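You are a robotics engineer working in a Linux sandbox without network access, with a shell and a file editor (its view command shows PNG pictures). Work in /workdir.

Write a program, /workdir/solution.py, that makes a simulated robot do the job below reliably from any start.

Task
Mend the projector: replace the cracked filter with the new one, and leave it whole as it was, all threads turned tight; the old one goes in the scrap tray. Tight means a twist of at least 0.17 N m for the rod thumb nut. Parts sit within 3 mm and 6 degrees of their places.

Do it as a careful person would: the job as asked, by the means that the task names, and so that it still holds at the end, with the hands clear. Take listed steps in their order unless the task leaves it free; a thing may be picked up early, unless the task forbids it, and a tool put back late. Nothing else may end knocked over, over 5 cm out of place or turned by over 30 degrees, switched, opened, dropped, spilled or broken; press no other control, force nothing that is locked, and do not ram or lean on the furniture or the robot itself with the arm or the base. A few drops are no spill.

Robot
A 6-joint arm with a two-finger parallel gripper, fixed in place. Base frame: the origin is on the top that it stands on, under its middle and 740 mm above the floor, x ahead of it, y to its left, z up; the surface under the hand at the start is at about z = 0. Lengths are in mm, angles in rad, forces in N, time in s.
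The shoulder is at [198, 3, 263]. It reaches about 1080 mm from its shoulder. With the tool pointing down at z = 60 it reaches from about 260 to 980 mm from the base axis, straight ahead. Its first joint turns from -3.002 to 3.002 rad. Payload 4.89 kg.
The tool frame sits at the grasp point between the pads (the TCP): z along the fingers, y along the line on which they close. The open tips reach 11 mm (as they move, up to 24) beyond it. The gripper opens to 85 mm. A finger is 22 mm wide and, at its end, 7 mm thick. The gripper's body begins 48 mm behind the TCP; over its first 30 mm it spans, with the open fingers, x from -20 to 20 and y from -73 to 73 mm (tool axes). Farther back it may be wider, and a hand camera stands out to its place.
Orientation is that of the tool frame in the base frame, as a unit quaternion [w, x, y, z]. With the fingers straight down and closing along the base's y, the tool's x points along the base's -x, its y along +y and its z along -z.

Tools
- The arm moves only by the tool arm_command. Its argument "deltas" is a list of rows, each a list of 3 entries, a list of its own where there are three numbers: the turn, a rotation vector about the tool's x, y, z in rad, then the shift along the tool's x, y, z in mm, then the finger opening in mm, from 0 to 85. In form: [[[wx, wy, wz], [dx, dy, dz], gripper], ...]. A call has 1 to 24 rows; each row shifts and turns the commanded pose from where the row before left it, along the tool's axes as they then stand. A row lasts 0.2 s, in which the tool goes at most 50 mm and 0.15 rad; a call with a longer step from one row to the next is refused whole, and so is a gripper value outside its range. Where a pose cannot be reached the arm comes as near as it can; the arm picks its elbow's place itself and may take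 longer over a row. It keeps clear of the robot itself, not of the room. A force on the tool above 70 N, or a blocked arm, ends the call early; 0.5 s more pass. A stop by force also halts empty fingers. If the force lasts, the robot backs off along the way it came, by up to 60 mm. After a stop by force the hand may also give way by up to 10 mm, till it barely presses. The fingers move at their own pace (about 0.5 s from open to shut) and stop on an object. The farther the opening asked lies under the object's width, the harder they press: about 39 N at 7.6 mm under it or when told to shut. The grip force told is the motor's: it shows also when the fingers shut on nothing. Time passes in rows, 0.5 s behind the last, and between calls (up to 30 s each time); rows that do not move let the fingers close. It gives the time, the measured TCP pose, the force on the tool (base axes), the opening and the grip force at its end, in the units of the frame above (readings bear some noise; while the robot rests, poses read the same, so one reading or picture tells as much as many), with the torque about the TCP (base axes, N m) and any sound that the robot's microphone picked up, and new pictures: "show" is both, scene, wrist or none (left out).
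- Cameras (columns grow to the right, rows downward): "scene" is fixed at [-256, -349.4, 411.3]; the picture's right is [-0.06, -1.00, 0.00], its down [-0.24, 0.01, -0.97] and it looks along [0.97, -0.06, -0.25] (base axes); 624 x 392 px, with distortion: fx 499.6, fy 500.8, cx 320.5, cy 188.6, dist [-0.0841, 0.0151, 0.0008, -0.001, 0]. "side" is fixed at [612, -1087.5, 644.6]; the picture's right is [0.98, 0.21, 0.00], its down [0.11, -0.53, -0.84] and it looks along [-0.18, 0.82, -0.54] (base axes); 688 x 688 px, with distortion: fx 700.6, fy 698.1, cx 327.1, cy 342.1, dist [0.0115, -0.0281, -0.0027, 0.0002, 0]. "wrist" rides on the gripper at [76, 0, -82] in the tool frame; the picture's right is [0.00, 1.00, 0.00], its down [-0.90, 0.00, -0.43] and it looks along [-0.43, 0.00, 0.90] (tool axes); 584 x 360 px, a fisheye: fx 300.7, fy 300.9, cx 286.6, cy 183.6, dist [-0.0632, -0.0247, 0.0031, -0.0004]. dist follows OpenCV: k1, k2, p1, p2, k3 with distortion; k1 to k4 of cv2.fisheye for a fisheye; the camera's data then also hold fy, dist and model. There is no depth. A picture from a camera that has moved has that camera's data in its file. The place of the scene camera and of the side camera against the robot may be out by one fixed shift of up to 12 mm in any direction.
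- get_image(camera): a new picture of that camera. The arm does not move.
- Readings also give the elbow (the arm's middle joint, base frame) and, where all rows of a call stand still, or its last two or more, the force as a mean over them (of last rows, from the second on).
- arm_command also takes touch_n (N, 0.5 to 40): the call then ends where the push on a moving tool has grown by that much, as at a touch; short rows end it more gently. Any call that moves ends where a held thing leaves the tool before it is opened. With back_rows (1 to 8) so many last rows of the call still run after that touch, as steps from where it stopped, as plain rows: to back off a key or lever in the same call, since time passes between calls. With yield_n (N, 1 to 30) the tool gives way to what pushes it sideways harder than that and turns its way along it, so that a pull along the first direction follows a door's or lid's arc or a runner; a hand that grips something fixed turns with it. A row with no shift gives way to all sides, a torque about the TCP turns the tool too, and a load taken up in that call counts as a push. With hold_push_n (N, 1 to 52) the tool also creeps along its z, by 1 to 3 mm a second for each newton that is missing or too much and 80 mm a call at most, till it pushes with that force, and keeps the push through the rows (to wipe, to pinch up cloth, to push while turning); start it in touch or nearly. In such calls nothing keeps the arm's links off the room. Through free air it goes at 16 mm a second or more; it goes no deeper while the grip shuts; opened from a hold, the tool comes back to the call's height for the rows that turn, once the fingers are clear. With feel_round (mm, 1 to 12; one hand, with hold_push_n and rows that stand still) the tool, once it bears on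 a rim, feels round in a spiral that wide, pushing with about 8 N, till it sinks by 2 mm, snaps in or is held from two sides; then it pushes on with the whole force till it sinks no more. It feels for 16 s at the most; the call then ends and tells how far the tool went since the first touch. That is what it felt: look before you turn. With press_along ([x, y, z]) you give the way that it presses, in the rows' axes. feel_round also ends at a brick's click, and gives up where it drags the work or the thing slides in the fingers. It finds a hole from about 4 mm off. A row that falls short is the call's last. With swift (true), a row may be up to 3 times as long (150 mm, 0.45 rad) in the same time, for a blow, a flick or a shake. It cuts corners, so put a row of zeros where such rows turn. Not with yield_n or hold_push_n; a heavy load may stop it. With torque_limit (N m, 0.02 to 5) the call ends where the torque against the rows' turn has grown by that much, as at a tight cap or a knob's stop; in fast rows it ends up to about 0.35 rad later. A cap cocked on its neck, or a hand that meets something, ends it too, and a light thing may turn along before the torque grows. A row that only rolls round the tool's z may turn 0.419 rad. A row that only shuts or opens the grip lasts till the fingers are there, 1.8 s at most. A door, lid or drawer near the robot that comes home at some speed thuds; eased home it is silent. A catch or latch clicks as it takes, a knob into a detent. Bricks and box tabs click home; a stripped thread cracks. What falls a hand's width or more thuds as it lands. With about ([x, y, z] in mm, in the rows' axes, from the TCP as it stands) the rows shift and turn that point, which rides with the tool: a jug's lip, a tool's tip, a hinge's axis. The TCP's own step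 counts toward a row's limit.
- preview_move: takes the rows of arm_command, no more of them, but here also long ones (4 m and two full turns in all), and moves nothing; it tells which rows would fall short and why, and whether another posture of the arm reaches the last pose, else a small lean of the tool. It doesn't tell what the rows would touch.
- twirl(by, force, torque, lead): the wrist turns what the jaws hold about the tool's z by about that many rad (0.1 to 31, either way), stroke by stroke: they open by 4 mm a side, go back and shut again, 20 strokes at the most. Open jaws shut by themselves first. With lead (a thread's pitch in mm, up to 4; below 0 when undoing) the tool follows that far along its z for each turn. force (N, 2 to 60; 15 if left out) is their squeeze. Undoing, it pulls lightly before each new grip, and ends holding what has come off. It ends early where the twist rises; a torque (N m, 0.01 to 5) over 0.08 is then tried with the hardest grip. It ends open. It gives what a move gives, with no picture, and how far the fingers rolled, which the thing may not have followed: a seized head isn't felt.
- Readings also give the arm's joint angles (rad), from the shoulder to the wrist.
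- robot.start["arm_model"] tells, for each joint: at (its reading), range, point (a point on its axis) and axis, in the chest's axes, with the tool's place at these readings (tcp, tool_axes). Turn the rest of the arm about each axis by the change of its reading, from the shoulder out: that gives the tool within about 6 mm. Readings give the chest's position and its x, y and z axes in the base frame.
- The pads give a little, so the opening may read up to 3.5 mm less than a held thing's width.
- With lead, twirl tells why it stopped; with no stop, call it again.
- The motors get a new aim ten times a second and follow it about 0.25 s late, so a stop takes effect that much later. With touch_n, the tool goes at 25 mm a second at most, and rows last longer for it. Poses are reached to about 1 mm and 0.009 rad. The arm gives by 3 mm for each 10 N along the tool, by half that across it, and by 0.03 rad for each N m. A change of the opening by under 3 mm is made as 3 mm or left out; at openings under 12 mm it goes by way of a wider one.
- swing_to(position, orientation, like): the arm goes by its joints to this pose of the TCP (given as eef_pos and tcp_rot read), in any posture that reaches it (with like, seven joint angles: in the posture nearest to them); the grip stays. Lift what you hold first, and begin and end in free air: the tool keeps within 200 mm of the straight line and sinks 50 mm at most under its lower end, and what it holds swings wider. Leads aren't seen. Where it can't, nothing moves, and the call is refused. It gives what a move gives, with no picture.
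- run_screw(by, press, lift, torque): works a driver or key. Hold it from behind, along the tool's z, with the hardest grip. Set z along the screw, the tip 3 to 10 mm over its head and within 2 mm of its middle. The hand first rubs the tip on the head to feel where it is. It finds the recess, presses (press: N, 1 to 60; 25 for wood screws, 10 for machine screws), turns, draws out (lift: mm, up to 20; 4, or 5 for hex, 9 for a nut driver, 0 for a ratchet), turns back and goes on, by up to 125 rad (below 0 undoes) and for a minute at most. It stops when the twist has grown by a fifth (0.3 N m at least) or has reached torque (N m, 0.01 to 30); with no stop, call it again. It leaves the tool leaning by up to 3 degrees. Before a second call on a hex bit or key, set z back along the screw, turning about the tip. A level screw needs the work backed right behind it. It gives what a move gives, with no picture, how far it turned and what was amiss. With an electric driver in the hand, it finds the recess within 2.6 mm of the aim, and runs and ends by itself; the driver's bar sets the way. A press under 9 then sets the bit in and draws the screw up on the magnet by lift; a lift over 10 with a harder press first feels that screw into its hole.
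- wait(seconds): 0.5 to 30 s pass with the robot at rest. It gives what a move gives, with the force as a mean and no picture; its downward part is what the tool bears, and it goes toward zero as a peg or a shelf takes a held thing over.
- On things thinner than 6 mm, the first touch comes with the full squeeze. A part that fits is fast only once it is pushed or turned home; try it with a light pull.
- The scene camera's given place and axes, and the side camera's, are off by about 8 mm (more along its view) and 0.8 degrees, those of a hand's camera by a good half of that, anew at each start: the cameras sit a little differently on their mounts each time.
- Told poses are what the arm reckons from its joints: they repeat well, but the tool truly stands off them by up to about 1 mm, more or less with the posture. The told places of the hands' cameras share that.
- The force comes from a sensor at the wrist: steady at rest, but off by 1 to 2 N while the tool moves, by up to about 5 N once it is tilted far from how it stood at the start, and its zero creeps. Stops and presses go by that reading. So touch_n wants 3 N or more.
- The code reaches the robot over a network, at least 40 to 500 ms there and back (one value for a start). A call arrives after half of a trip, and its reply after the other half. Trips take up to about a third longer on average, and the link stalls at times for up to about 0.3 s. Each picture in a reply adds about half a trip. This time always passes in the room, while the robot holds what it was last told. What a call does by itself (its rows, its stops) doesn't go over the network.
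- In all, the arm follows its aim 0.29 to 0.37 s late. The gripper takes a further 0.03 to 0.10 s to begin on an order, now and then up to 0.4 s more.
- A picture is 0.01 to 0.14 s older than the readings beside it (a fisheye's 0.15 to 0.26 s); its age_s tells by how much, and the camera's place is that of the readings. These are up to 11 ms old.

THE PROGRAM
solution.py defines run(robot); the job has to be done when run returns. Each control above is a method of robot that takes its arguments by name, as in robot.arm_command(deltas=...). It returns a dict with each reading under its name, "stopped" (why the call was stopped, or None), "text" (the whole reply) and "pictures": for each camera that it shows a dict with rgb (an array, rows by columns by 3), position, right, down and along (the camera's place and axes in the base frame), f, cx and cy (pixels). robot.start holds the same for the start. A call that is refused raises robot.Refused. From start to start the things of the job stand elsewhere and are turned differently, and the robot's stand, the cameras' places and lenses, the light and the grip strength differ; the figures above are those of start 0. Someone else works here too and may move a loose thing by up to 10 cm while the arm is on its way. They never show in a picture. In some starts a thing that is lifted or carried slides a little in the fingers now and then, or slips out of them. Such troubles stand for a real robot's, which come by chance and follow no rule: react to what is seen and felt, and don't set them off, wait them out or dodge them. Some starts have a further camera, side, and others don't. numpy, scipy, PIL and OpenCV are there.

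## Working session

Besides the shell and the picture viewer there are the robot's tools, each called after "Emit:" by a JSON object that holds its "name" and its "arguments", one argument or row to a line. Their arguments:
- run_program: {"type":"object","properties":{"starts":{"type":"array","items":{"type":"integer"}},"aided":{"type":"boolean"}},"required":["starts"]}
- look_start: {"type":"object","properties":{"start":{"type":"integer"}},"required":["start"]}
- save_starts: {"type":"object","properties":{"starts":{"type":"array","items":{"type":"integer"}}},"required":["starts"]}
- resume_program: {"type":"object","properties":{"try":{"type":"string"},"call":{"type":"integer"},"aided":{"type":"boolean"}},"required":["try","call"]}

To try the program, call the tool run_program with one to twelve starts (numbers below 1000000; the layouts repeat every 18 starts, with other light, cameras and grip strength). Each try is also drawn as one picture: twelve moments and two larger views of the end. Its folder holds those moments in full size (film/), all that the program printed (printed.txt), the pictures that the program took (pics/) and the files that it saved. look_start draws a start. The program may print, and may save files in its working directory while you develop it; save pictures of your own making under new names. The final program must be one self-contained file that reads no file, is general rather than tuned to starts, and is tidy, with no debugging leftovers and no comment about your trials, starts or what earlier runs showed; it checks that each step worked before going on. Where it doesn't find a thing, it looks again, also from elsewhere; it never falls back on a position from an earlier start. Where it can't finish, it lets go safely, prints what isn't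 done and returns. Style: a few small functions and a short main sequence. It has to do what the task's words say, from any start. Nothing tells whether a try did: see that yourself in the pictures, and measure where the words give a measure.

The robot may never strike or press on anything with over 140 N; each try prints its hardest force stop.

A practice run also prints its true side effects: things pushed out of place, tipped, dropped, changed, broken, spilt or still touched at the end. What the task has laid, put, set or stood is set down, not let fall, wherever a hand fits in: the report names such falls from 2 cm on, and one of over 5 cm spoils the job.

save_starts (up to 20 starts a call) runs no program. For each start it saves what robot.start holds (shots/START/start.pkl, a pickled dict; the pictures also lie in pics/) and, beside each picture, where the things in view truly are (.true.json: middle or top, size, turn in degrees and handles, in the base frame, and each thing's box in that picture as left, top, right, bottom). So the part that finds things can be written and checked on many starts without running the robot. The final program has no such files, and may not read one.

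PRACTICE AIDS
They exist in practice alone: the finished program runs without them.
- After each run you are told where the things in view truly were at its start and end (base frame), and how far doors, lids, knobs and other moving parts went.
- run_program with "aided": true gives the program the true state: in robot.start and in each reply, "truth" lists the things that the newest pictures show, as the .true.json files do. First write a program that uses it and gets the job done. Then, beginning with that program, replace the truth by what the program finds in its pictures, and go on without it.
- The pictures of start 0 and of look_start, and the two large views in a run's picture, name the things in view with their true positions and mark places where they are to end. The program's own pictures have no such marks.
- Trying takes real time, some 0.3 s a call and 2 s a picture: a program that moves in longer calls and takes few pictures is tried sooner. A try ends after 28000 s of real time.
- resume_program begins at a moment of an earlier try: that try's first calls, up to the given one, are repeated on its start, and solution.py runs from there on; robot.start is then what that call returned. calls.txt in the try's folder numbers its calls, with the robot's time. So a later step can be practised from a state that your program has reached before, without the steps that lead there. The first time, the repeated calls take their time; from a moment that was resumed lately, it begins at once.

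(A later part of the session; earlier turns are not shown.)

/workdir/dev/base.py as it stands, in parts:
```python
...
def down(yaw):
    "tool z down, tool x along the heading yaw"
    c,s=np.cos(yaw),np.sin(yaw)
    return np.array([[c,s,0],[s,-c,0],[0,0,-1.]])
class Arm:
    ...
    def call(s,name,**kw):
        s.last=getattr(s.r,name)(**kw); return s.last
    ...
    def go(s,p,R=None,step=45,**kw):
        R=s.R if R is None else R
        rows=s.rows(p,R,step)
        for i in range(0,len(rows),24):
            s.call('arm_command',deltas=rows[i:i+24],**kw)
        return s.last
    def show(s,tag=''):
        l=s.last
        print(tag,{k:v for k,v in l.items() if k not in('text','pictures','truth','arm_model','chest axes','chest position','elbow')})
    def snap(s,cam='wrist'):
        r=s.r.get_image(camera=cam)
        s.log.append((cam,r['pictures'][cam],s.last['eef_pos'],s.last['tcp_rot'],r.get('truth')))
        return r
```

Emit:
{"name": "run_program", "arguments": {
  "starts": [0],
  "aided": true
}}

```text
start 0: the program ran to its end; ended at 24 s after 22 calls; force stops 0; side effects: none; picture: runs/002_start0/film.png
truly, at the start (base frame, mm): grating plate middle [524.0, -300.0, 49.0], turned -45.0 degrees; lens plate middle [524.0, -300.0, 67.0], turned -45.0 degrees; new filter middle [532.0, -509.0, 9.0], turned 64.0 degrees; rod thumb nut middle [500.0, -276.0, 102.0], turned -45.0 degrees; rod thumb nut middle [548.0, -324.0, 102.0], turned -45.0 degrees; cracked filter middle [524.0, -300.0, 85.0], turned -45.0 degrees; scrap tray top [676.0, -375.0, 4.0], turned -45.0 degrees
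truly, at the end (base frame, mm): grating plate middle [524.0, -300.0, 49.0], turned -45.0 degrees; lens plate middle [524.0, -300.0, 67.0], turned -45.0 degrees; new filter middle [532.0, -509.0, 9.0], turned 64.0 degrees; rod thumb nut middle [500.0, -276.0, 102.0], turned -45.0 degrees; rod thumb nut middle [548.0, -324.0, 102.0], turned -45.0 degrees; cracked filter middle [524.0, -300.0, 85.0], turned -45.0 degrees; scrap tray top [676.0, -375.0, 4.0], turned -45.0 degrees; scrap tray middle [676.0, -375.0, 11.0], turned -45.0 degrees; projector leaflet middle [772.0, -187.0, 133.0], turned -50.0 degrees
-0.033], "joints allow a turn about the tool's z of": [2.967, -2.967]}
140 {'stopped': None, 'clock': 7.3, 'eef_pos': [524.0, -300.0, 140.5], 'tcp_rot': [0.003, 0.383, 0.924, 0.002], 'wrist_force': [-0.5, 0.2, 0.1], 'moment': [-0.02, -0.07, 0.01], 'grip_width': 85.2, 'finger_force': 0.0, 'joint angles': [-0.822, 0.377, 0.0, 1.976, 2.356, 1.566, -0.037], "joints allow a turn about the tool's z of": [2.967, -2.967]}
140 {'stopped': None, 'clock': 10.7, 'eef_pos': [524.1, -299.9, 140.1], 'tcp_rot': [-0.001, -0.384, 0.923, 0.0], 'wrist_force': [-0.1, -0.3, -0.7], 'moment': [0.04, -0.02, 0.0], 'grip_width': 85.2, 'finger_force': 0.0, 'joint angles': [-0.819, 0.38, 0.0, 1.97, 2.347, 1.573, -1.607], "joints allow a turn about the tool's z of": [4.538, -1.396]}
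140 {'stopped': None, 'clock': 11.8, 'eef_pos': [551.9, -271.8, 140.0], 'tcp_rot': [-0.002, -0.384, 0.923, 0.0], 'wrist_force': [-0.7, 0.4, -0.1], 'moment': [-0.07, -0.12, 0.01], 'grip_width': 85.2, 'finger_force': 0.1, 'joint angles': [-0.744, 0.398, 0.0, 1.941, 2.337, 1.574, -1.531], "joints allow a turn about the tool's z of": [4.538, -1.396]}
140 {'stopped': None, 'clock': 13.2, 'eef_pos': [488.3, -334.7, 139.9], 'tcp_rot': [0.004, -0.38, 0.925, -0.001], 'wrist_force': [-0.3, 0.3, 0.2], 'moment': [-0.06, -0.02, -0.01], 'grip_width': 85.2, 'finger_force': 0.1, 'joint angles': [-0.916, 0.361, 0.0, 2.004, 2.368, 1.564, -1.696], "joints allow a turn about the tool's z of": [4.712, -1.222]}
nf {'stopped': None, 'clock': 17.3, 'eef_pos': [531.1, -509.4, 199.6], 'tcp_rot': [0.0, -0.528, 0.849, -0.001], 'wrist_force': [-0.1, 0.2, 0.1], 'moment': [-0.05, -0.02, 0.01], 'grip_width': 85.2, 'finger_force': 0.0, 'joint angles': [-1.018, 0.574, 0.0, 1.468, 2.044, 1.573, -2.133], "joints allow a turn about the tool's z of": [5.061, -0.873]}
nf {'stopped': None, 'clock': 20.0, 'eef_pos': [531.2, -508.7, 60.1], 'tcp_rot': [0.0, -0.529, 0.849, 0.001], 'wrist_force': [-0.5, 0.5, -0.3], 'moment': [-0.07, -0.07, 0.02], 'grip_width': 85.2, 'finger_force': 0.0, 'joint angles': [-1.018, 0.764, 0.0, 1.557, 2.32, 1.573, -2.133], "joints allow a turn about the tool's z of": [5.061, -0.873]}
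nf {'stopped': None, 'clock': 23.3, 'eef_pos': [532.2, -508.6, 39.5], 'tcp_rot': [0.001, 0.222, 0.975, 0.001], 'wrist_force': [-0.3, 0.1, 0.1], 'moment': [-0.02, -0.04, 0.02], 'grip_width': 85.2, 'finger_force': 0.1, 'joint angles': [-1.018, 0.799, 0.0, 1.56, 2.358, 1.567, -0.569], "joints allow a turn about the tool's z of": [3.491, -2.443]}
```

```bash
cd /workdir; ls -R runs/002_start0 | head -70; cat runs/002_start0/calls.txt; head -c 4500 runs/002_start0/printed.txt
```

```text
runs/002_start0:
calls.txt
film
film.png
log.pkl
pics
printed.txt
solution.py

runs/002_start0/film:
00_0s.png
01_5s.png
02_5s.png
03_11s.png
04_11s.png
05_17s.png
06_17s.png
07_23s.png
08_23s.png
09_24s.png
10_24s.png
11_24s.png

runs/002_start0/pics:
000_scene.json
000_scene.png
000_side.json
000_side.png
000_wrist.json
000_wrist.png
002_wrist.json
002_wrist.png
004_wrist.json
004_wrist.png
008_wrist.json
008_wrist.png
011_wrist.json
011_wrist.png
013_wrist.json
013_wrist.png
015_wrist.json
015_wrist.png
019_wrist.json
019_wrist.png
021_wrist.json
021_wrist.png
024_wrist.json
024_wrist.png
025_side.json
025_side.png
026_scene.json
026_scene.png
1 2.5 s arm_command
2 2.7 s get_image
3 5.0 s arm_command
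4 5.1 s get_image
5 6.2 s arm_command
6 7.3 s arm_command
7 7.4 s get_image
8 10.7 s arm_command
9 10.8 s get_image
10 11.8 s arm_command
11 11.9 s get_image
12 13.2 s arm_command
13 13.3 s get_image
14 14.7 s arm_command
15 17.3 s arm_command
16 17.5 s get_image
17 20.0 s arm_command
18 20.1 s get_image
19 23.3 s arm_command
20 23.5 s get_image
21 23.6 s get_image
22 23.9 s get_image
[{'name': 'grating plate', 'centre': [524.0, -300.0, 49.0], 'size': [84.0, 44.0, 18.0], 'yaw': -45.0, 'tilt': 0, 'foot_top_z': [40.0, 58.0]}, {'name': 'lens plate', 'centre': [524.0, -300.0, 67.0], 'size': [84.0, 44.0, 18.0], 'yaw': -45.0, 'tilt': 0, 'foot_top_z': [58.0, 76.0]}, {'name': 'new filter', 'centre': [532.0, -509.0, 9.0], 'size': [84.0, 44.0, 18.0], 'yaw': 64.0, 'tilt': 0, 'foot_top_z': [0.0, 18.0]}, {'name': 'rod thumb nut', 'centre': [500.0, -276.0, 102.0], 'size': [25.0, 25.0, 15.0], 'yaw': -45.0, 'tilt': 0, 'foot_top_z': [94.0, 109.0]}, {'name': 'rod thumb nut', 'centre': [548.0, -324.0, 102.0], 'size': [25.0, 25.0, 15.0], 'yaw': -45.0, 'tilt': 0, 'foot_top_z': [94.0, 109.0]}, {'name': 'cracked filter', 'centre': [524.0, -300.0, 85.0], 'size': [84.0, 44.0, 18.0], 'yaw': -45.0, 'tilt': 0, 'foot_top_z': [76.0, 94.0]}, {'name': 'scrap tray', 'top': [676.0, -375.0, 4.0], 'size': [119.0, 89.0], 'yaw': -45.0}]
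above {'stopped': None, 'clock': 2.5, 'eef_pos': [526.0, -300.7, 330.1], 'tcp_rot': [0.001, 0.383, 0.924, -0.002], 'wrist_force': [-0.2, 0.2, -0.2], 'moment': [-0.02, -0.03, -0.01], 'grip_width': 85.2, 'finger_force': 0.0, 'joint angles': [-0.815, 0.147, 0.0, 1.714, 1.862, 1.574, -0.03], "joints allow a turn about the tool's z of": [2.967, -2.967]}
clock: 2.5
eef_pos: [526.0, -300.7, 330.1]
tcp_rot: [0.001, 0.383, 0.924, -0.002]
wrist_force: [-0.2, 0.2, -0.2]
moment: [-0.02, -0.03, -0.01]
grip_width: 85.2
finger_force: 0.0
joint angles: [-0.815, 0.147, 0.0, 1.714, 1.862, 1.574, -0.03]
elbow: [108.1, -40.0, 683.8]
joints allow a turn about the tool's z of: [2.967, -2.967]
chest position: [0.1, -0.1, 263.2]
chest axes: [[1.0, 0.0001, 0.0], [-0.0001, 1.0, 0.0], [0.0, 0.0, 1.0]]
dict_keys(['stopped', 'text', 'taken', 'truth', 'pictures']) taken
200 {'stopped': None, 'clock': 5.0, 'eef_pos': [522.2, -298.8, 199.9], 'tcp_rot': [-0.001, 0.383, 0.924, 0.0], 'wrist_force': [0.2, 0.6, 0.7], 'moment': [-0.11, 0.02, 0.02], 'grip_width': 85.2, 'finger_force': 0.0, 'joint angles': [-0.82, 0.278, 0.0, 1.918, 2.194, 1.571, -0.035], "joints allow a turn about the tool's z of": [2.967, -2.967]}
200 again {'stopped': None, 'clock': 6.2, 'eef_pos': [523.9, -299.8, 199.9], 'tcp_rot': [-0.002, 0.383, 0.924, 0.001], 'wrist_force': [-0.3, 0.5, 0.0], 'moment': [-0.09, -0.03, 0.0], 'grip_width': 85.2, 'finger_force': 0.0, 'joint angles': [-0.819, 0.283, 0.0, 1.913, 2.192, 1.571, -0.033], "joints allow a turn about the tool's z of": [2.967, -2.967]}
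140 {'stopped': None, 'clock': 7.3, 'eef_pos': [524.0, -300.0, 140.5], 'tcp_rot': [0.003, 0.383, 0.924, 0.002], 'wrist_force': [-0.5, 0.2, 0.1], 'moment': [-0.02, -0.07, 0.01], 'grip_width': 85.2, 'finger_force': 0.0, 'joint angles': [-0.822, 0.377, 0.0, 1.976, 2.356, 1.566, -0.037], "joints allow a turn about the tool's z of": [2.967, -2.967]}
140 {'stopped': None, 'clock': 10.7, 'eef_pos': [524.1, -299.9, 140.1], 'tcp_rot': [-0.001, -0.384, 0.923, 0.0], 'wrist_force': [-0.1, -0.3, -0.7], 'moment': [0.04, -0.02, 0.0], 'grip_width': 85.2, 'finger_force': 0.0, 'joint angles': [-0.819, 0.38, 0.0, 1.97, 2.347, 1.573, -1.607], "joints allow a turn about the tool's z of": [4.538, -1.396]}
140 {'stopped': None, 'clock': 11.8, 'eef_pos': [551.9, -271.8, 140.0], 'tcp_rot': [-0.002, -0.384, 0.923, 0.0], 'wrist_force': [-0.7, 0.4, -0.1], 'moment': [-0.07, -0.12, 0.01], 'grip_width': 85.2, 'finger_force': 0.1, 'joint angles': [-0.744, 0.398, 0.0, 1.941, 2.337, 1.574, -1.531], "joints allow a turn about the tool's z of": [4.538, -1.396]}
140 {'stopped': None, 'clock': 13.2, 'eef_pos': [488.3, -334.7, 139.9], 'tcp_rot': [0.004, -0.38, 0.925, -0.001], 'wrist_force': [-0.3, 0.3, 0.2], 'moment': [-0.06, -0.02, -0.01], 'grip_width': 85.2, 'finger_force': 0.1, 'joint angles': [-0.916, 0.361, 0.0, 2.004, 2.368, 1.564, -1.696], "joints allow a turn about the tool's z of": [4.712, -1.222]}
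nf {'stopped': None, 'clock': 17.3, 'eef_pos': [531.1, -509.4, 199.6], 'tcp_rot': [0.0, -0.528, 0.849, -0.001], 'wrist_force': [-0.1, 0.2, 0.1], 'moment': [-0.05, -0.02, 0.01], 'grip_width': 85.2, 'finger_force': 0.0, 'joint angles': [-1.018, 0.574, 0.0, 1.468, 2.044, 1.573, -2.133], "joints allow a turn about the tool's z of": [5.061, -0.873]}
nf {'stopped': None, 'clock': 20.0, 'eef_pos': [531.2, -508.7, 60.1], 'tcp_rot': [0.0, -0.529, 0.849, 0.001], 'wrist_force': [-0.5, 0.5, -0.3], 'moment': [-0.07, -0.07, 0.02], 'grip_width': 85.2, 'finger_force': 0.0, 'joint angles': [-1.018, 0.764, 0.0, 1.557, 2.32, 1.573, -2.13
```

```bash
cd /workdir; cat > dev/mont.py <<'E'
import sys,cv2,numpy as np,glob
def mont(files,out,cols=3,scale=1.0,crop=None,gain=1.0):
    ims=[]
    for f in files:
        im=cv2.imread(f) if isinstance(f,str) else f
        if crop: im=im[crop[1]:crop[3],crop[0]:crop[2]]
        im=cv2.resize(im,None,fx=scale,fy=scale,interpolation=cv2.INTER_CUBIC)
        im=np.clip(im*gain,0,255).astype(np.uint8)
        if isinstance(f,str): cv2.putText(im,f.split('/')[-1][:-4],(3,14),0,0.5,(0,255,255),1)
        ims.append(im)
    h=max(i.shape[0] for i in ims); w=max(i.shape[1] for i in ims)
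    ims=[cv2.copyMakeBorder(i,0,h-i.shape[0],0,w-i.shape[1],0) for i in ims]
    while len(ims)%cols: ims.append(np.zeros_like(ims[0]))
    cv2.imwrite(out,np.vstack([np.hstack(ims[r:r+cols]) for r in range(0,len(ims),cols)]))
if __name__=='__main__':
    cols=int(sys.argv[1]); scale=float(sys.argv[2])
    mont(sys.argv[3:],'/tmp/m.png',cols,scale)
E
python3 dev/mont.py 3 1.1 $(ls runs/002_start0/pics/*wrist.png | tail -9)
```

```text
(no output)
```

View /tmp/m.png

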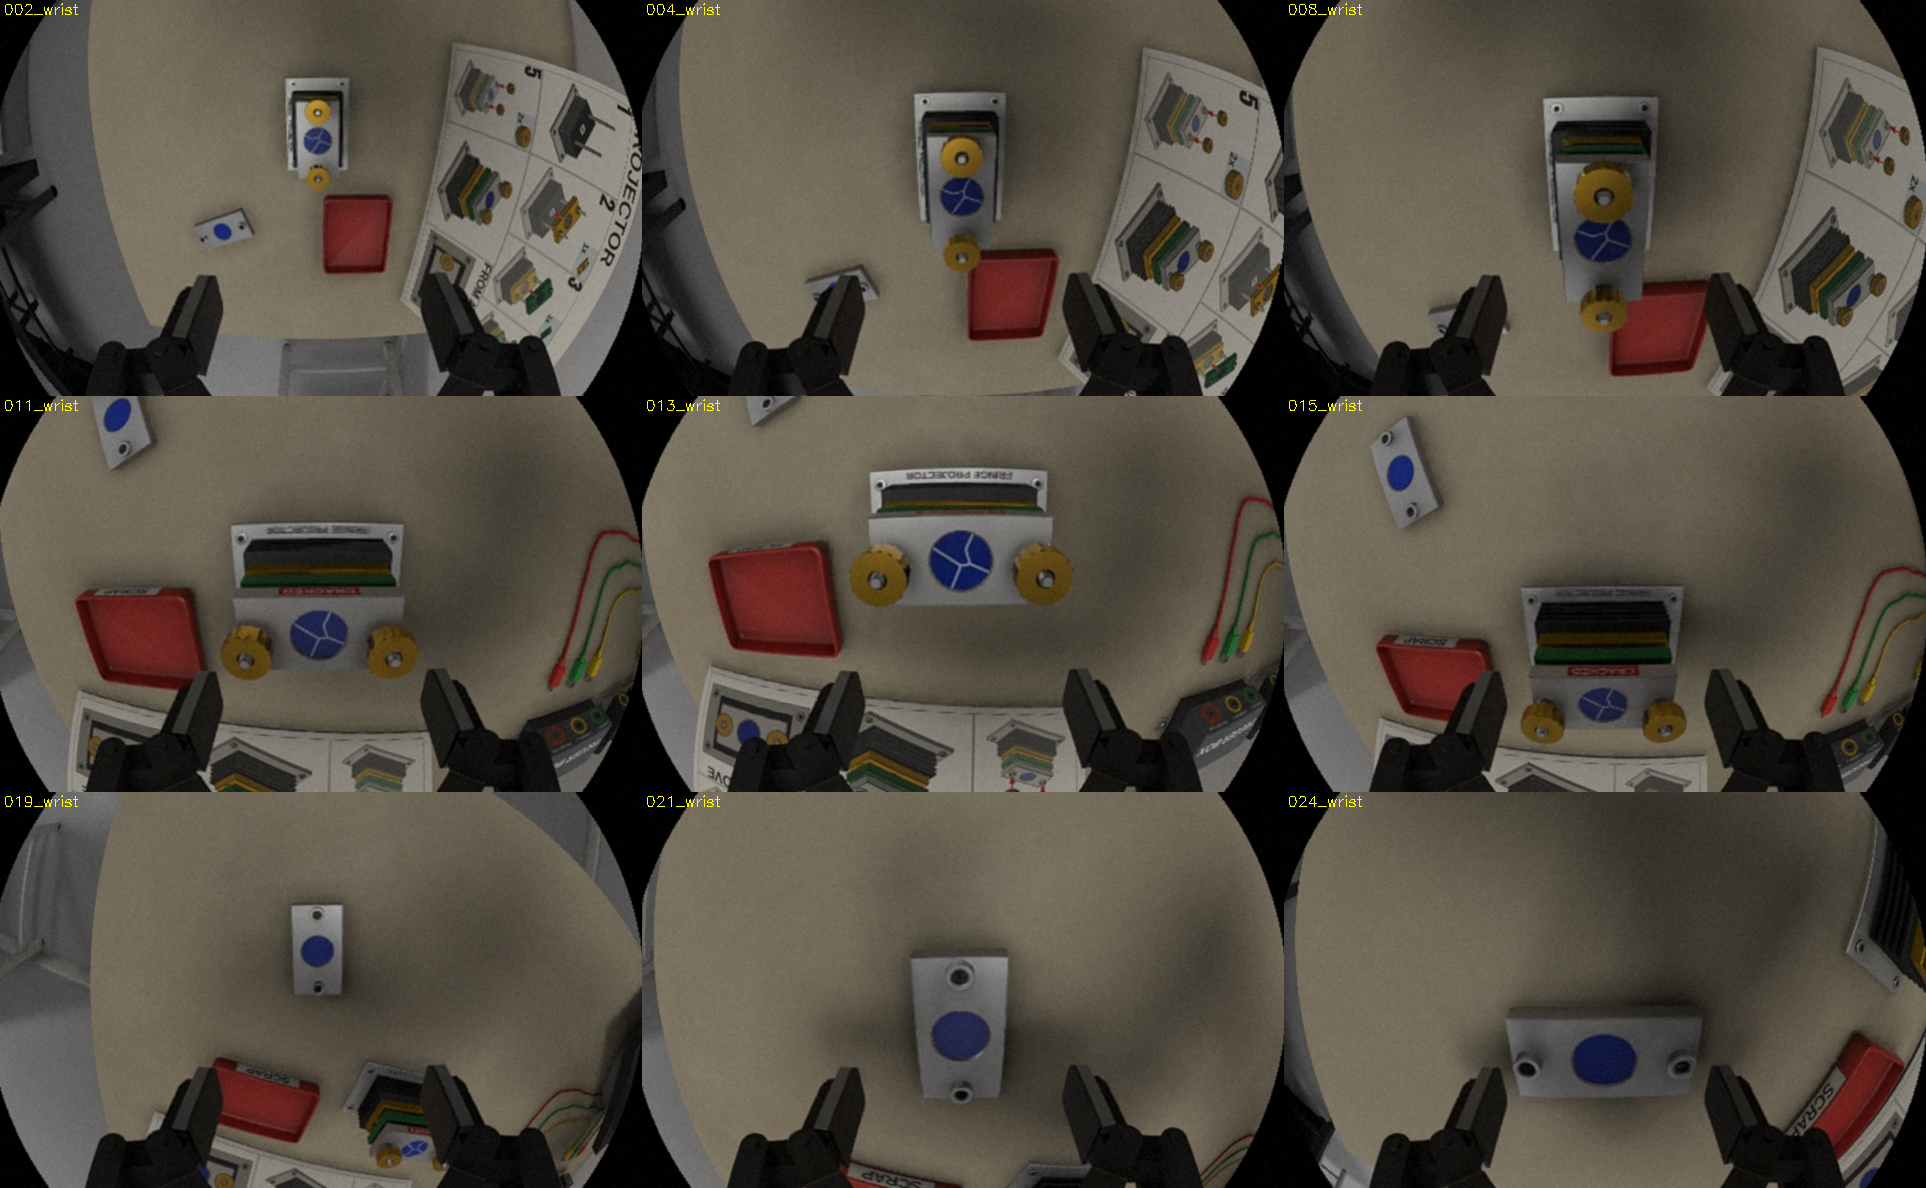

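```bash
cd /workdir; python3 -c "
import sys; sys.path.insert(0,'dev')
from mont import *
P='runs/002_start0/pics/'
a=cv2.imread(P+'013_wrist.png')[60:200,175:405]
b=cv2.imread(P+'024_wrist.png')[170:310,175:405]
c=cv2.imread(P+'015_wrist.png')[185:325,175:405]
d=cv2.imread(P+'021_wrist.png')[140:290,175:405]
mont([a,b,c,d],'/tmp/m.png',2,4,gain=1.5)"; cat runs/002_start0/pics/013_wrist.json; python3 -c "
import pickle
for l in pickle.load(open('/workdir/runs/002_start0/log.pkl','rb'))[:7]:
    print(l[1]['position'],l[1]['along'],l[1]['age_s'],l[2],l[3])"
```

```text
{"position": [498.2, -325.9, 222.8], "right": [-0.7089, 0.7053, 0.0036], "down": [0.6386, 0.6397, 0.4277], "along": [0.2994, 0.3055, -0.9039], "f": 300.7, "cx": 286.6, "cy": 183.6, "fy": 300.9, "dist": [-0.0632, -0.0247, 0.0031, -0.0004], "model": "fisheye", "age_s": 0.2}[ 471.4 -245.7  411.7] [ 0.3043 -0.3067 -0.9019] 0.203 [526.0, -300.7, 330.1] [0.001, 0.383, 0.924, -0.002]
[ 467.7 -244.5  282.3] [ 0.3021 -0.3012 -0.9045] 0.191 [522.2, -298.8, 199.9] [-0.001, 0.383, 0.924, 0.0]
[ 468.9 -245.6  222.3] [ 0.3104 -0.302  -0.9014] 0.215 [524.0, -300.0, 140.5] [0.003, 0.383, 0.924, 0.002]
[ 470.1 -354.   222.1] [ 0.2998  0.3069 -0.9033] 0.205 [524.1, -299.9, 140.1] [-0.001, -0.384, 0.923, 0.0]
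[ 498.2 -325.9  222.8] [ 0.2994  0.3055 -0.9039] 0.2 [551.9, -271.8, 140.0] [-0.002, -0.384, 0.923, 0.0]
[ 433.2 -388.2  221.5] [ 0.3117  0.3037 -0.9003] 0.219 [488.3, -334.7, 139.9] [0.004, -0.38, 0.925, -0.001]
[ 497.3 -577.6  282.1] [ 0.1886  0.3854 -0.9033] 0.22 [531.1, -509.4, 199.6] [0.0, -0.528, 0.849, -0.001]
```

View /tmp/m.png

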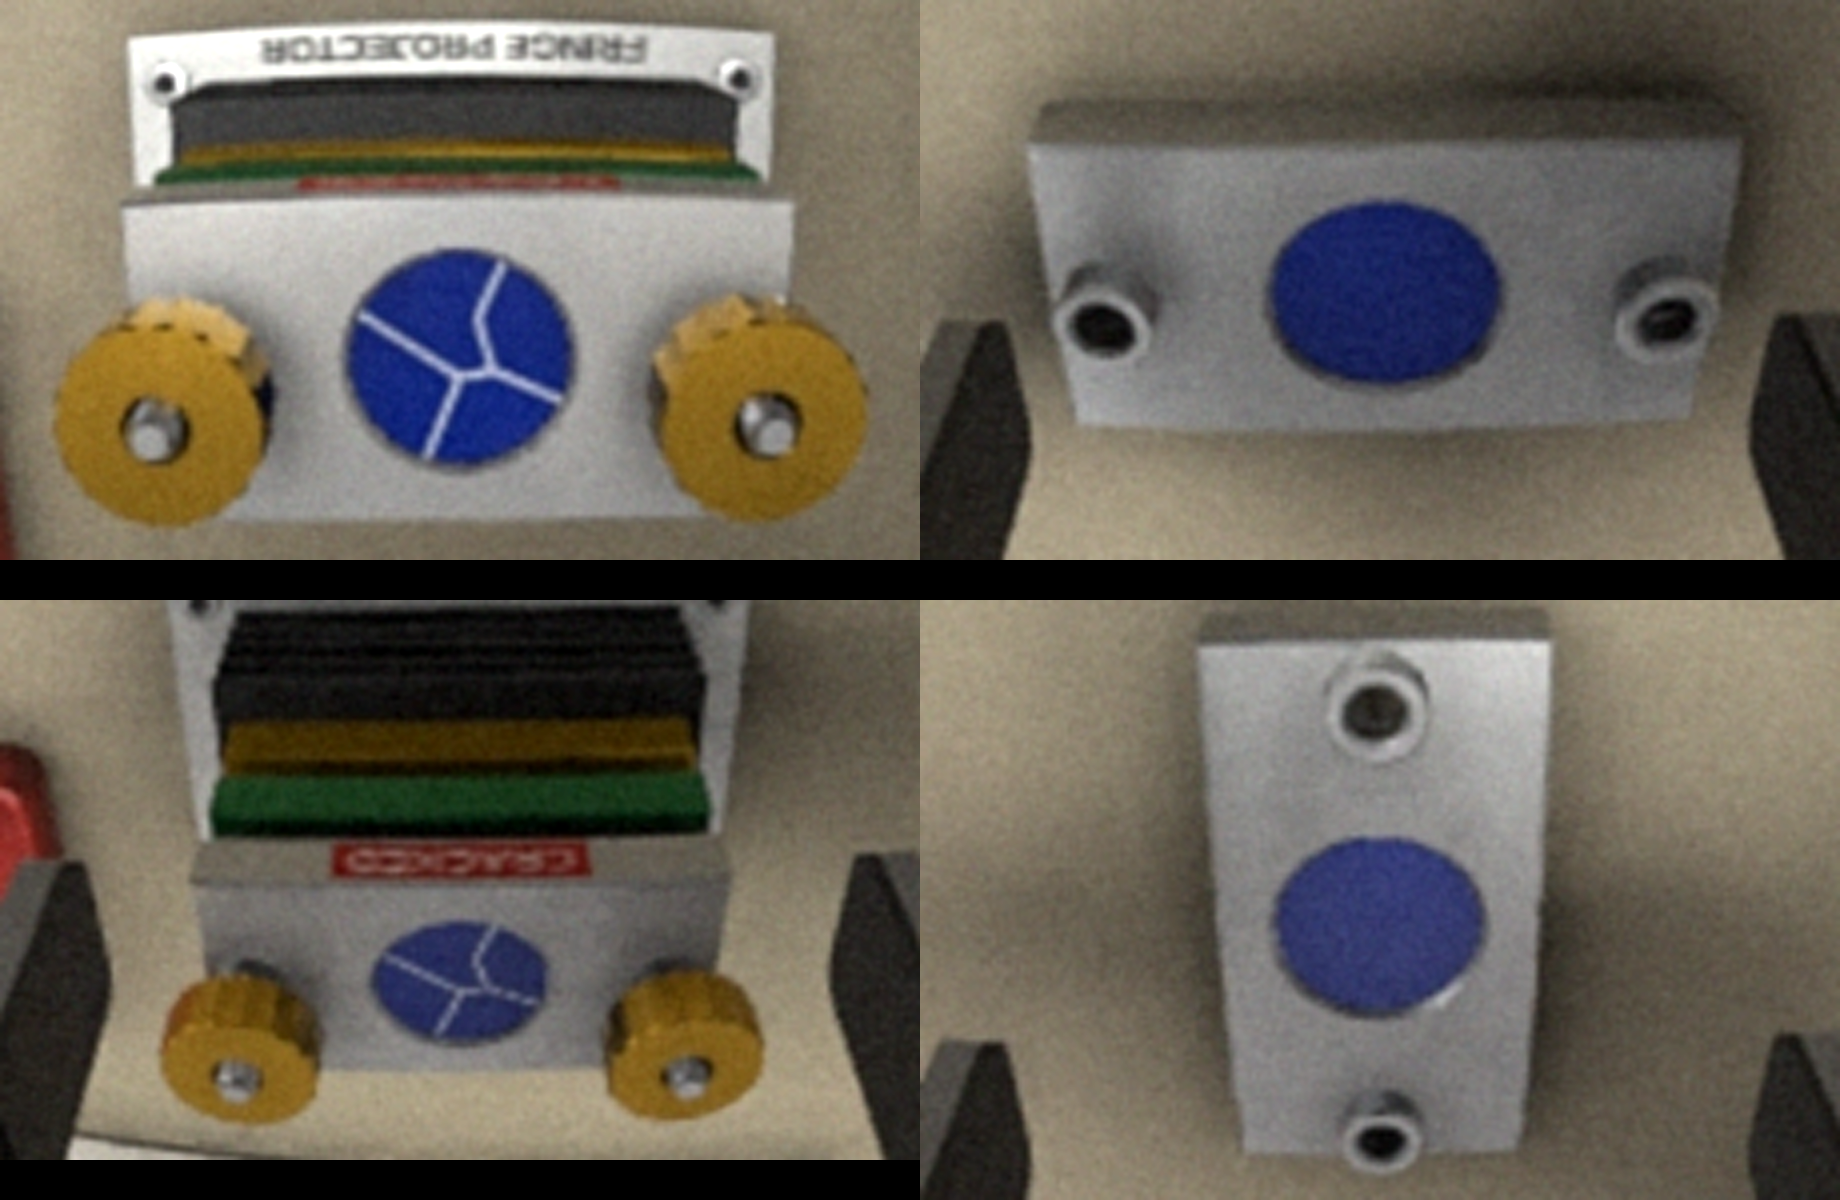

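```bash
cd /workdir; cat > dev/e2.py <<'E'
def run(robot):
    a=Arm(robot)
    T=robot.start['truth']
    th={t['name']:t for t in T}
    c=np.array(th['cracked filter']['centre']); yaw=np.radians(th['cracked filter']['yaw'])
    u=np.array([np.cos(yaw),np.sin(yaw),0]); v=np.array([-u[1],u[0],0])
    spot=c-v*150-u*40
    R=down(yaw+np.pi)
    a.go([spot[0],spot[1],200],R)
    for g in (85,60,44,24,0):
        a.grip=g
        a.go([spot[0],spot[1],35],R); a.go([spot[0],spot[1],32],R)
        a.go([spot[0],spot[1],5],R,step=2,touch_n=4); a.show(f'touch {g}'); print(a.last['text'].split('\n')[0:2])
        a.call('wait',seconds=0.5); a.show('  wait')
        if g in(85,44,0): a.snap('scene'); a.snap('wrist')
    a.grip=40
    a.go([spot[0],spot[1],160],R)
    n=c-u*34
    a.go([n[0],n[1],160],R);a.go([n[0],n[1],140],R); a.go([n[0],n[1],119],R);a.go([n[0],n[1],119],R); a.show('at nut'); a.snap()
    a.grip=17
    a.go([n[0],n[1],119],R); a.show('grip'); a.call('wait',seconds=0.5); a.show('  wait'); a.snap(); a.snap('scene')
    for k in range(6):
        r=a.call('twirl',by=-31,lead=-1.0,force=30,torque=0.6); print(r['text']); a.show('twirl'); r2=a.snap(); print([t for t in r2['truth'] if 'nut' in t['name']])
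        if r['finger_force']>3: break
    a.snap('scene')
    pickle.dump(a.log,open('log.pkl','wb'))
E
cat dev/base.py dev/e2.py > solution.py
```

```text
(no output)
```

Emit:
{"name": "run_program", "arguments": {
  "starts": [0],
  "aided": true
}}

```text
start 0: the program ran to its end; ended at 236 s after 44 calls; force stops 0; side effects: rod nut is still touched; picture: runs/003_start0/film.png
truly, at the start (base frame, mm): grating plate middle [524.0, -300.0, 49.0], turned -45.0 degrees; lens plate middle [524.0, -300.0, 67.0], turned -45.0 degrees; new filter middle [532.0, -509.0, 9.0], turned 64.0 degrees; rod thumb nut middle [500.0, -276.0, 102.0], turned -45.0 degrees; rod thumb nut middle [548.0, -324.0, 102.0], turned -45.0 degrees; cracked filter middle [524.0, -300.0, 85.0], turned -45.0 degrees; scrap tray top [676.0, -375.0, 4.0], turned -45.0 degrees
truly, at the end (base frame, mm): grating plate middle [524.0, -300.0, 49.0], turned -45.0 degrees; lens plate middle [524.0, -300.0, 67.0], turned -45.0 degrees; new filter middle [532.0, -509.0, 9.0], turned 64.0 degrees; rod thumb nut middle [500.0, -277.0, 112.0], turned 117.0 degrees; rod thumb nut middle [548.0, -324.0, 102.0], turned -45.0 degrees; cracked filter middle [524.0, -300.0, 85.0], turned -45.0 degrees; scrap tray top [676.0, -375.0, 4.0], turned -45.0 degrees; scrap tray middle [676.0, -375.0, 11.0], turned -45.0 degrees; projector leaflet middle [772.0, -187.0, 133.0], turned -50.0 degrees; red plug middle [407.0, -14.0, 8.0], turned -45.0 degrees; green plug middle [375.0, 20.0, 8.0], turned -45.0 degrees; yellow plug middle [342.0, 53.0, 8.0], turned -45.0 degrees
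'name': 'rod thumb nut', 'centre': [500.0, -276.0, 104.0], 'size': [25.0, 25.0, 15.0], 'yaw': 108.0, 'tilt': 0, 'foot_top_z': [96.0, 111.0]}, {'name': 'rod thumb nut', 'centre': [548.0, -324.0, 102.0], 'size': [25.0, 25.0, 15.0], 'yaw': -45.0, 'tilt': 0, 'foot_top_z': [94.0, 109.0]}]
clock: 174.3
eef_pos: [499.9, -275.4, 123.9]
tcp_rot: [0.005, 0.794, -0.608, -0.005]
wrist_force: [-0.4, 0.2, 0.2]
mean force: [-0.23, 0.14, 0.16]
moment: [-0.03, -0.06, 0.0]
grip_width: 37.7
finger_force: 0.0
joint angles: [-0.815, 0.351, 0.0, 2.073, 2.417, 1.581, -2.649]
elbow: [164.8, -101.8, 662.0]
chest position: [0.1, -0.1, 263.2]
chest axes: [[1.0, 0.0, 0.0], [0.0, 1.0, 0.0], [0.0, 0.0, 1.0]]
fingers rolled: -12.566
strokes: 5
twirl {'stopped': None, 'clock': 174.3, 'eef_pos': [499.9, -275.4, 123.9], 'tcp_rot': [0.005, 0.794, -0.608, -0.005], 'wrist_force': [-0.4, 0.2, 0.2], 'mean force': [-0.23, 0.14, 0.16], 'moment': [-0.03, -0.06, 0.0], 'grip_width': 37.7, 'finger_force': 0.0, 'joint angles': [-0.815, 0.351, 0.0, 2.073, 2.417, 1.581, -2.649], 'fingers rolled': -12.566, 'strokes': 5}
[{'name': 'rod thumb nut', 'centre': [500.0, -276.0, 106.0], 'size': [25.0, 25.0, 15.0], 'yaw': 112.0, 'tilt': 0, 'foot_top_z': [98.0, 113.0]}, {'name': 'rod thumb nut', 'centre': [548.0, -324.0, 102.0], 'size': [25.0, 25.0, 15.0], 'yaw': -45.0, 'tilt': 0, 'foot_top_z': [94.0, 109.0]}]
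clock: 235.5
eef_pos: [500.1, -275.6, 130.1]
tcp_rot: [0.003, 0.793, -0.609, -0.003]
wrist_force: [-0.6, -0.3, -0.3]
moment: [0.03, -0.08, 0.0]
grip_width: 24.5
finger_force: 38.9
joint angles: [-0.817, 0.339, 0.0, 2.072, 2.405, 1.578, -2.648]
elbow: [162.1, -98.1, 663.9]
chest position: [0.1, -0.1, 263.2]
chest axes: [[1.0, 0.0, 0.0], [0.0, 1.0, 0.0], [0.0, 0.0, 1.0]]
fingers rolled: -12.566
strokes: 5
stopped: it has come off its thread and is still held
twirl {'stopped': 'it has come off its thread and is still held', 'clock': 235.5, 'eef_pos': [500.1, -275.6, 130.1], 'tcp_rot': [0.003, 0.793, -0.609, -0.003], 'wrist_force': [-0.6, -0.3, -0.3], 'moment': [0.03, -0.08, 0.0], 'grip_width': 24.5, 'finger_force': 38.9, 'joint angles': [-0.817, 0.339, 0.0, 2.072, 2.405, 1.578, -2.648], 'fingers rolled': -12.566, 'strokes': 5}
[{'name': 'rod thumb nut', 'centre': [500.0, -277.0, 112.0], 'size': [25.0, 25.0, 15.0], 'yaw': 117.0, 'tilt': 2, 'foot_top_z': [105.0, 120.0]}, {'name': 'rod thumb nut', 'centre': [548.0, -324.0, 102.0], 'size': [25.0, 25.0, 15.0], 'yaw': -45.0, 'tilt': 0, 'foot_top_z': [94.0, 109.0]}]
```

```bash
cd /workdir; d=$(ls -d runs/* | tail -1); cat $d/printed.txt | sed -e "s/'joint angles.*//" | cut -c1-330 | grep -v -e '^chest' -e '^elbow'
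```

```text
touch 85 {'stopped': "stopped in row 14: the force on the tool changed by as much as was asked; the commanded pose now lies on the row's line, as far along as the tool got", 'clock': 8.9, 'eef_pos': [389.6, -377.8, 11.4], 'tcp_rot': [-0.001, 0.383, 0.924, 0.0], 'wrist_force': [-0.2, 0.9, 1.0], 'moment': [-0.12, -0.03, 0.01], 'gr
['clock: 8.9', 'eef_pos: [389.6, -377.8, 11.4]']
  wait {'stopped': None, 'clock': 10.1, 'eef_pos': [389.6, -377.9, 11.4], 'tcp_rot': [-0.001, 0.383, 0.924, 0.0], 'wrist_force': [-0.3, 0.9, 1.0], 'mean force': [-0.12, 0.95, 1.1], 'moment': [-0.13, -0.04, 0.01], 'grip_width': 85.2, 'finger_force': 0.2, 
touch 60 {'stopped': "stopped in row 9: the force on the tool changed by as much as was asked; the commanded pose now lies on the row's line, as far along as the tool got", 'clock': 15.4, 'eef_pos': [389.9, -377.8, 19.3], 'tcp_rot': [0.0, 0.383, 0.924, 0.0], 'wrist_force': [-0.7, 0.0, 1.2], 'moment': [-0.04, -0.11, 0.01], 'grip_
['clock: 15.4', 'eef_pos: [389.9, -377.8, 19.3]']
  wait {'stopped': None, 'clock': 16.6, 'eef_pos': [389.9, -377.8, 19.3], 'tcp_rot': [0.0, 0.383, 0.924, 0.0], 'wrist_force': [-0.9, 0.0, 1.0], 'mean force': [-0.65, -0.05, 0.93], 'moment': [-0.03, -0.11, 0.01], 'grip_width': 60.5, 'finger_force': 0.2, 
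touch 44 {'stopped': "stopped in row 7: the force on the tool changed by as much as was asked; the commanded pose now lies on the row's line, as far along as the tool got", 'clock': 20.6, 'eef_pos': [389.5, -377.8, 22.3], 'tcp_rot': [0.0, 0.383, 0.924, 0.0], 'wrist_force': [0.0, 0.2, 0.9], 'moment': [-0.04, -0.01, 0.03], 'grip_w
['clock: 20.6', 'eef_pos: [389.5, -377.8, 22.3]']
  wait {'stopped': None, 'clock': 21.7, 'eef_pos': [389.5, -377.9, 22.3], 'tcp_rot': [0.0, 0.383, 0.924, 0.0], 'wrist_force': [0.0, 0.1, 0.8], 'mean force': [-0.15, 0.18, 0.84], 'moment': [-0.02, 0.01, 0.01], 'grip_width': 44.4, 'finger_force': 0.0, 
touch 24 {'stopped': "stopped in row 6: the force on the tool changed by as much as was asked; the commanded pose now lies on the row's line, as far along as the tool got", 'clock': 26.5, 'eef_pos': [389.8, -377.2, 24.4], 'tcp_rot': [0.0, 0.383, 0.924, 0.0], 'wrist_force': [-0.6, 0.2, 0.6], 'moment': [-0.02, -0.08, 0.02], 'grip_
['clock: 26.5', 'eef_pos: [389.8, -377.2, 24.4]']
  wait {'stopped': None, 'clock': 27.6, 'eef_pos': [389.8, -377.2, 24.4], 'tcp_rot': [0.0, 0.383, 0.924, 0.0], 'wrist_force': [-0.5, 0.3, 0.3], 'mean force': [-0.6, 0.39, 0.43], 'moment': [-0.03, -0.07, 0.02], 'grip_width': 24.5, 'finger_force': 0.0, 
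touch 0 {'stopped': "stopped in row 6: the force on the tool changed by as much as was asked; the commanded pose now lies on the row's line, as far along as the tool got", 'clock': 32.0, 'eef_pos': [389.9, -378.1, 24.4], 'tcp_rot': [0.0, 0.383, 0.924, 0.0], 'wrist_force': [0.3, 0.3, 0.9], 'moment': [-0.06, 0.06, 0.01], 'grip_wid
['clock: 32.0', 'eef_pos: [389.9, -378.1, 24.4]']
  wait {'stopped': None, 'clock': 33.2, 'eef_pos': [389.9, -378.1, 24.4], 'tcp_rot': [0.0, 0.383, 0.924, 0.0], 'wrist_force': [0.6, 0.3, 0.5], 'mean force': [0.16, 0.39, 0.43], 'moment': [-0.06, 0.1, 0.0], 'grip_width': 0.0, 'finger_force': 28.8, 
at nut {'stopped': None, 'clock': 39.6, 'eef_pos': [499.8, -276.2, 119.4], 'tcp_rot': [0.0, 0.383, 0.924, 0.0], 'wrist_force': [-0.2, 0.3, 0.4], 'moment': [-0.06, -0.02, 0.0], 'grip_width': 40.1, 'finger_force': 0.1, 
grip {'stopped': None, 'clock': 40.9, 'eef_pos': [499.7, -276.6, 119.5], 'tcp_rot': [-0.001, 0.383, 0.924, 0.001], 'wrist_force': [-1.4, -2.4, 2.2], 'moment': [-0.01, 0.01, -0.01], 'grip_width': 24.7, 'finger_force': 34.3, 
  wait {'stopped': None, 'clock': 42.0, 'eef_pos': [499.7, -276.6, 119.5], 'tcp_rot': [-0.001, 0.383, 0.924, 0.001], 'wrist_force': [-1.4, -2.6, 2.2], 'mean force': [-1.29, -2.68, 2.3], 'moment': [-0.01, -0.04, -0.03], 'grip_width': 24.7, 'finger_force': 34.1, 
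clock: 110.2
eef_pos: [499.9, -275.6, 122.2]
tcp_rot: [0.0, 0.797, -0.604, -0.004]
wrist_force: [-0.3, 0.5, -0.4]
mean force: [-0.1, 0.17, -0.28]
moment: [-0.06, -0.04, 0.02]
grip_width: 37.7
finger_force: 0.0
joint angles: [-0.82, 0.354, 0.0, 2.075, 2.421, 1.573, -2.665]
fingers rolled: -15.184
strokes: 6
twirl {'stopped': None, 'clock': 110.2, 'eef_pos': [499.9, -275.6, 122.2], 'tcp_rot': [0.0, 0.797, -0.604, -0.004], 'wrist_force': [-0.3, 0.5, -0.4], 'mean force': [-0.1, 0.17, -0.28], 'moment': [-0.06, -0.04, 0.02], 'grip_width': 37.7, 'finger_force': 0.0, 
[{'name': 'rod thumb nut', 'centre': [500.0, -276.0, 104.0], 'size': [25.0, 25.0, 15.0], 'yaw': 108.0, 'tilt': 0, 'foot_top_z': [96.0, 111.0]}, {'name': 'rod thumb nut', 'centre': [548.0, -324.0, 102.0], 'size': [25.0, 25.0, 15.0], 'yaw': -45.0, 'tilt': 0, 'foot_top_z': [94.0, 109.0]}]
clock: 174.3
eef_pos: [499.9, -275.4, 123.9]
tcp_rot: [0.005, 0.794, -0.608, -0.005]
wrist_force: [-0.4, 0.2, 0.2]
mean force: [-0.23, 0.14, 0.16]
moment: [-0.03, -0.06, 0.0]
grip_width: 37.7
finger_force: 0.0
joint angles: [-0.815, 0.351, 0.0, 2.073, 2.417, 1.581, -2.649]
fingers rolled: -12.566
strokes: 5
twirl {'stopped': None, 'clock': 174.3, 'eef_pos': [499.9, -275.4, 123.9], 'tcp_rot': [0.005, 0.794, -0.608, -0.005], 'wrist_force': [-0.4, 0.2, 0.2], 'mean force': [-0.23, 0.14, 0.16], 'moment': [-0.03, -0.06, 0.0], 'grip_width': 37.7, 'finger_force': 0.0, 
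[{'name': 'rod thumb nut', 'centre': [500.0, -276.0, 106.0], 'size': [25.0, 25.0, 15.0], 'yaw': 112.0, 'tilt': 0, 'foot_top_z': [98.0, 113.0]}, {'name': 'rod thumb nut', 'centre': [548.0, -324.0, 102.0], 'size': [25.0, 25.0, 15.0], 'yaw': -45.0, 'tilt': 0, 'foot_top_z': [94.0, 109.0]}]
clock: 235.5
eef_pos: [500.1, -275.6, 130.1]
tcp_rot: [0.003, 0.793, -0.609, -0.003]
wrist_force: [-0.6, -0.3, -0.3]
moment: [0.03, -0.08, 0.0]
grip_width: 24.5
finger_force: 38.9
joint angles: [-0.817, 0.339, 0.0, 2.072, 2.405, 1.578, -2.648]
fingers rolled: -12.566
strokes: 5
stopped: it has come off its thread and is still held
twirl {'stopped': 'it has come off its thread and is still held', 'clock': 235.5, 'eef_pos': [500.1, -275.6, 130.1], 'tcp_rot': [0.003, 0.793, -0.609, -0.003], 'wrist_force': [-0.6, -0.3, -0.3], 'moment': [0.03, -0.08, 0.0], 'grip_width': 24.5, 'finger_force': 38.9, 
[{'name': 'rod thumb nut', 'centre': [500.0, -277.0, 112.0], 'size': [25.0, 25.0, 15.0], 'yaw': 117.0, 'tilt': 2, 'foot_top_z': [105.0, 120.0]}, {'name': 'rod thumb nut', 'centre': [548.0, -324.0, 102.0], 'size': [25.0, 25.0, 15.0], 'yaw': -45.0, 'tilt': 0, 'foot_top_z': [94.0, 109.0]}]
```

```bash
cd /workdir; cat > dev/e3.py <<'E'
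def j1(p):
    r=np.hypot(p[0]-60,p[1]); return np.arctan2(p[1],p[0]-60)-np.arcsin(133/r)
def wrap(a): return (a+np.pi)%(2*np.pi)-np.pi
def goh(a,p,h):
    p=np.array(p,float)
    h0=np.arctan2(a.R[1,0],a.R[0,0]); h0=j1(a.p)+np.pi+wrap(h0-j1(a.p)-np.pi)
    h1=j1(p)+np.pi+np.clip(wrap(h-j1(p)-np.pi),-2.85,2.85)
    if abs(h1-h0)>2.5:
        a.go((a.p+p)/2,down((h0+h1)/2))
    a.go(p,down(h1))
    return np.round(a.p-p,1), np.round(Rot.from_matrix(a.R.T@down(h1)).as_rotvec()*1000)
def run(robot):
    a=Arm(robot)
    T=robot.start['truth']
    th={t['name']:t for t in T}
    c=np.array(th['cracked filter']['centre']); yaw=np.radians(th['cracked filter']['yaw'])
    nf=np.array(th['new filter']['centre']); ny=np.radians(th['new filter']['yaw'])
    tr=np.array(th['scrap tray'].get('top',th['scrap tray'].get('centre')))
    out=np.arctan2(tr[1],tr[0]-60); e=np.array([np.cos(out),np.sin(out),0]); l=np.array([-e[1],e[0],0])
    r=np.hypot(tr[0]-60,tr[1]); 
    goh(a,[*a.p[:2],380],np.pi)
    for rr,s in((r-70,110),(r-70,-110)):
        p=np.array([60,0,380.])+e*np.clip(rr,380,680)+l*s
        print(goh(a,p,out+np.pi)); a.snap()
    goh(a,[c[0],c[1],330],out+np.pi)
    base=yaw+np.round(wrap(j1(c)+np.pi-yaw)/(np.pi/2))*np.pi/2
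    for k,z,o in((-1,215,40),(-1,150,35),(0,150,35),(1,150,35),(1,180,0)):
        h=base+k*np.pi/2
        p=np.array([c[0]-o*np.cos(h),c[1]-o*np.sin(h),z])
        print(goh(a,p,h),goh(a,p,h) if k==0 else '',goh(a,p,h) if k==0 else ''); a.snap()
    for t,z in ((tr,170),(nf,150)):
        h=j1(t)+np.pi
        goh(a,[*a.p[:2],190],h)
        print(goh(a,[t[0],t[1],z],h)); a.snap()
    pickle.dump((a.log,T,robot.start['pictures']),open('log.pkl','wb'))
E
cat dev/base.py dev/e3.py > solution.py
```

```text
(no output)
```

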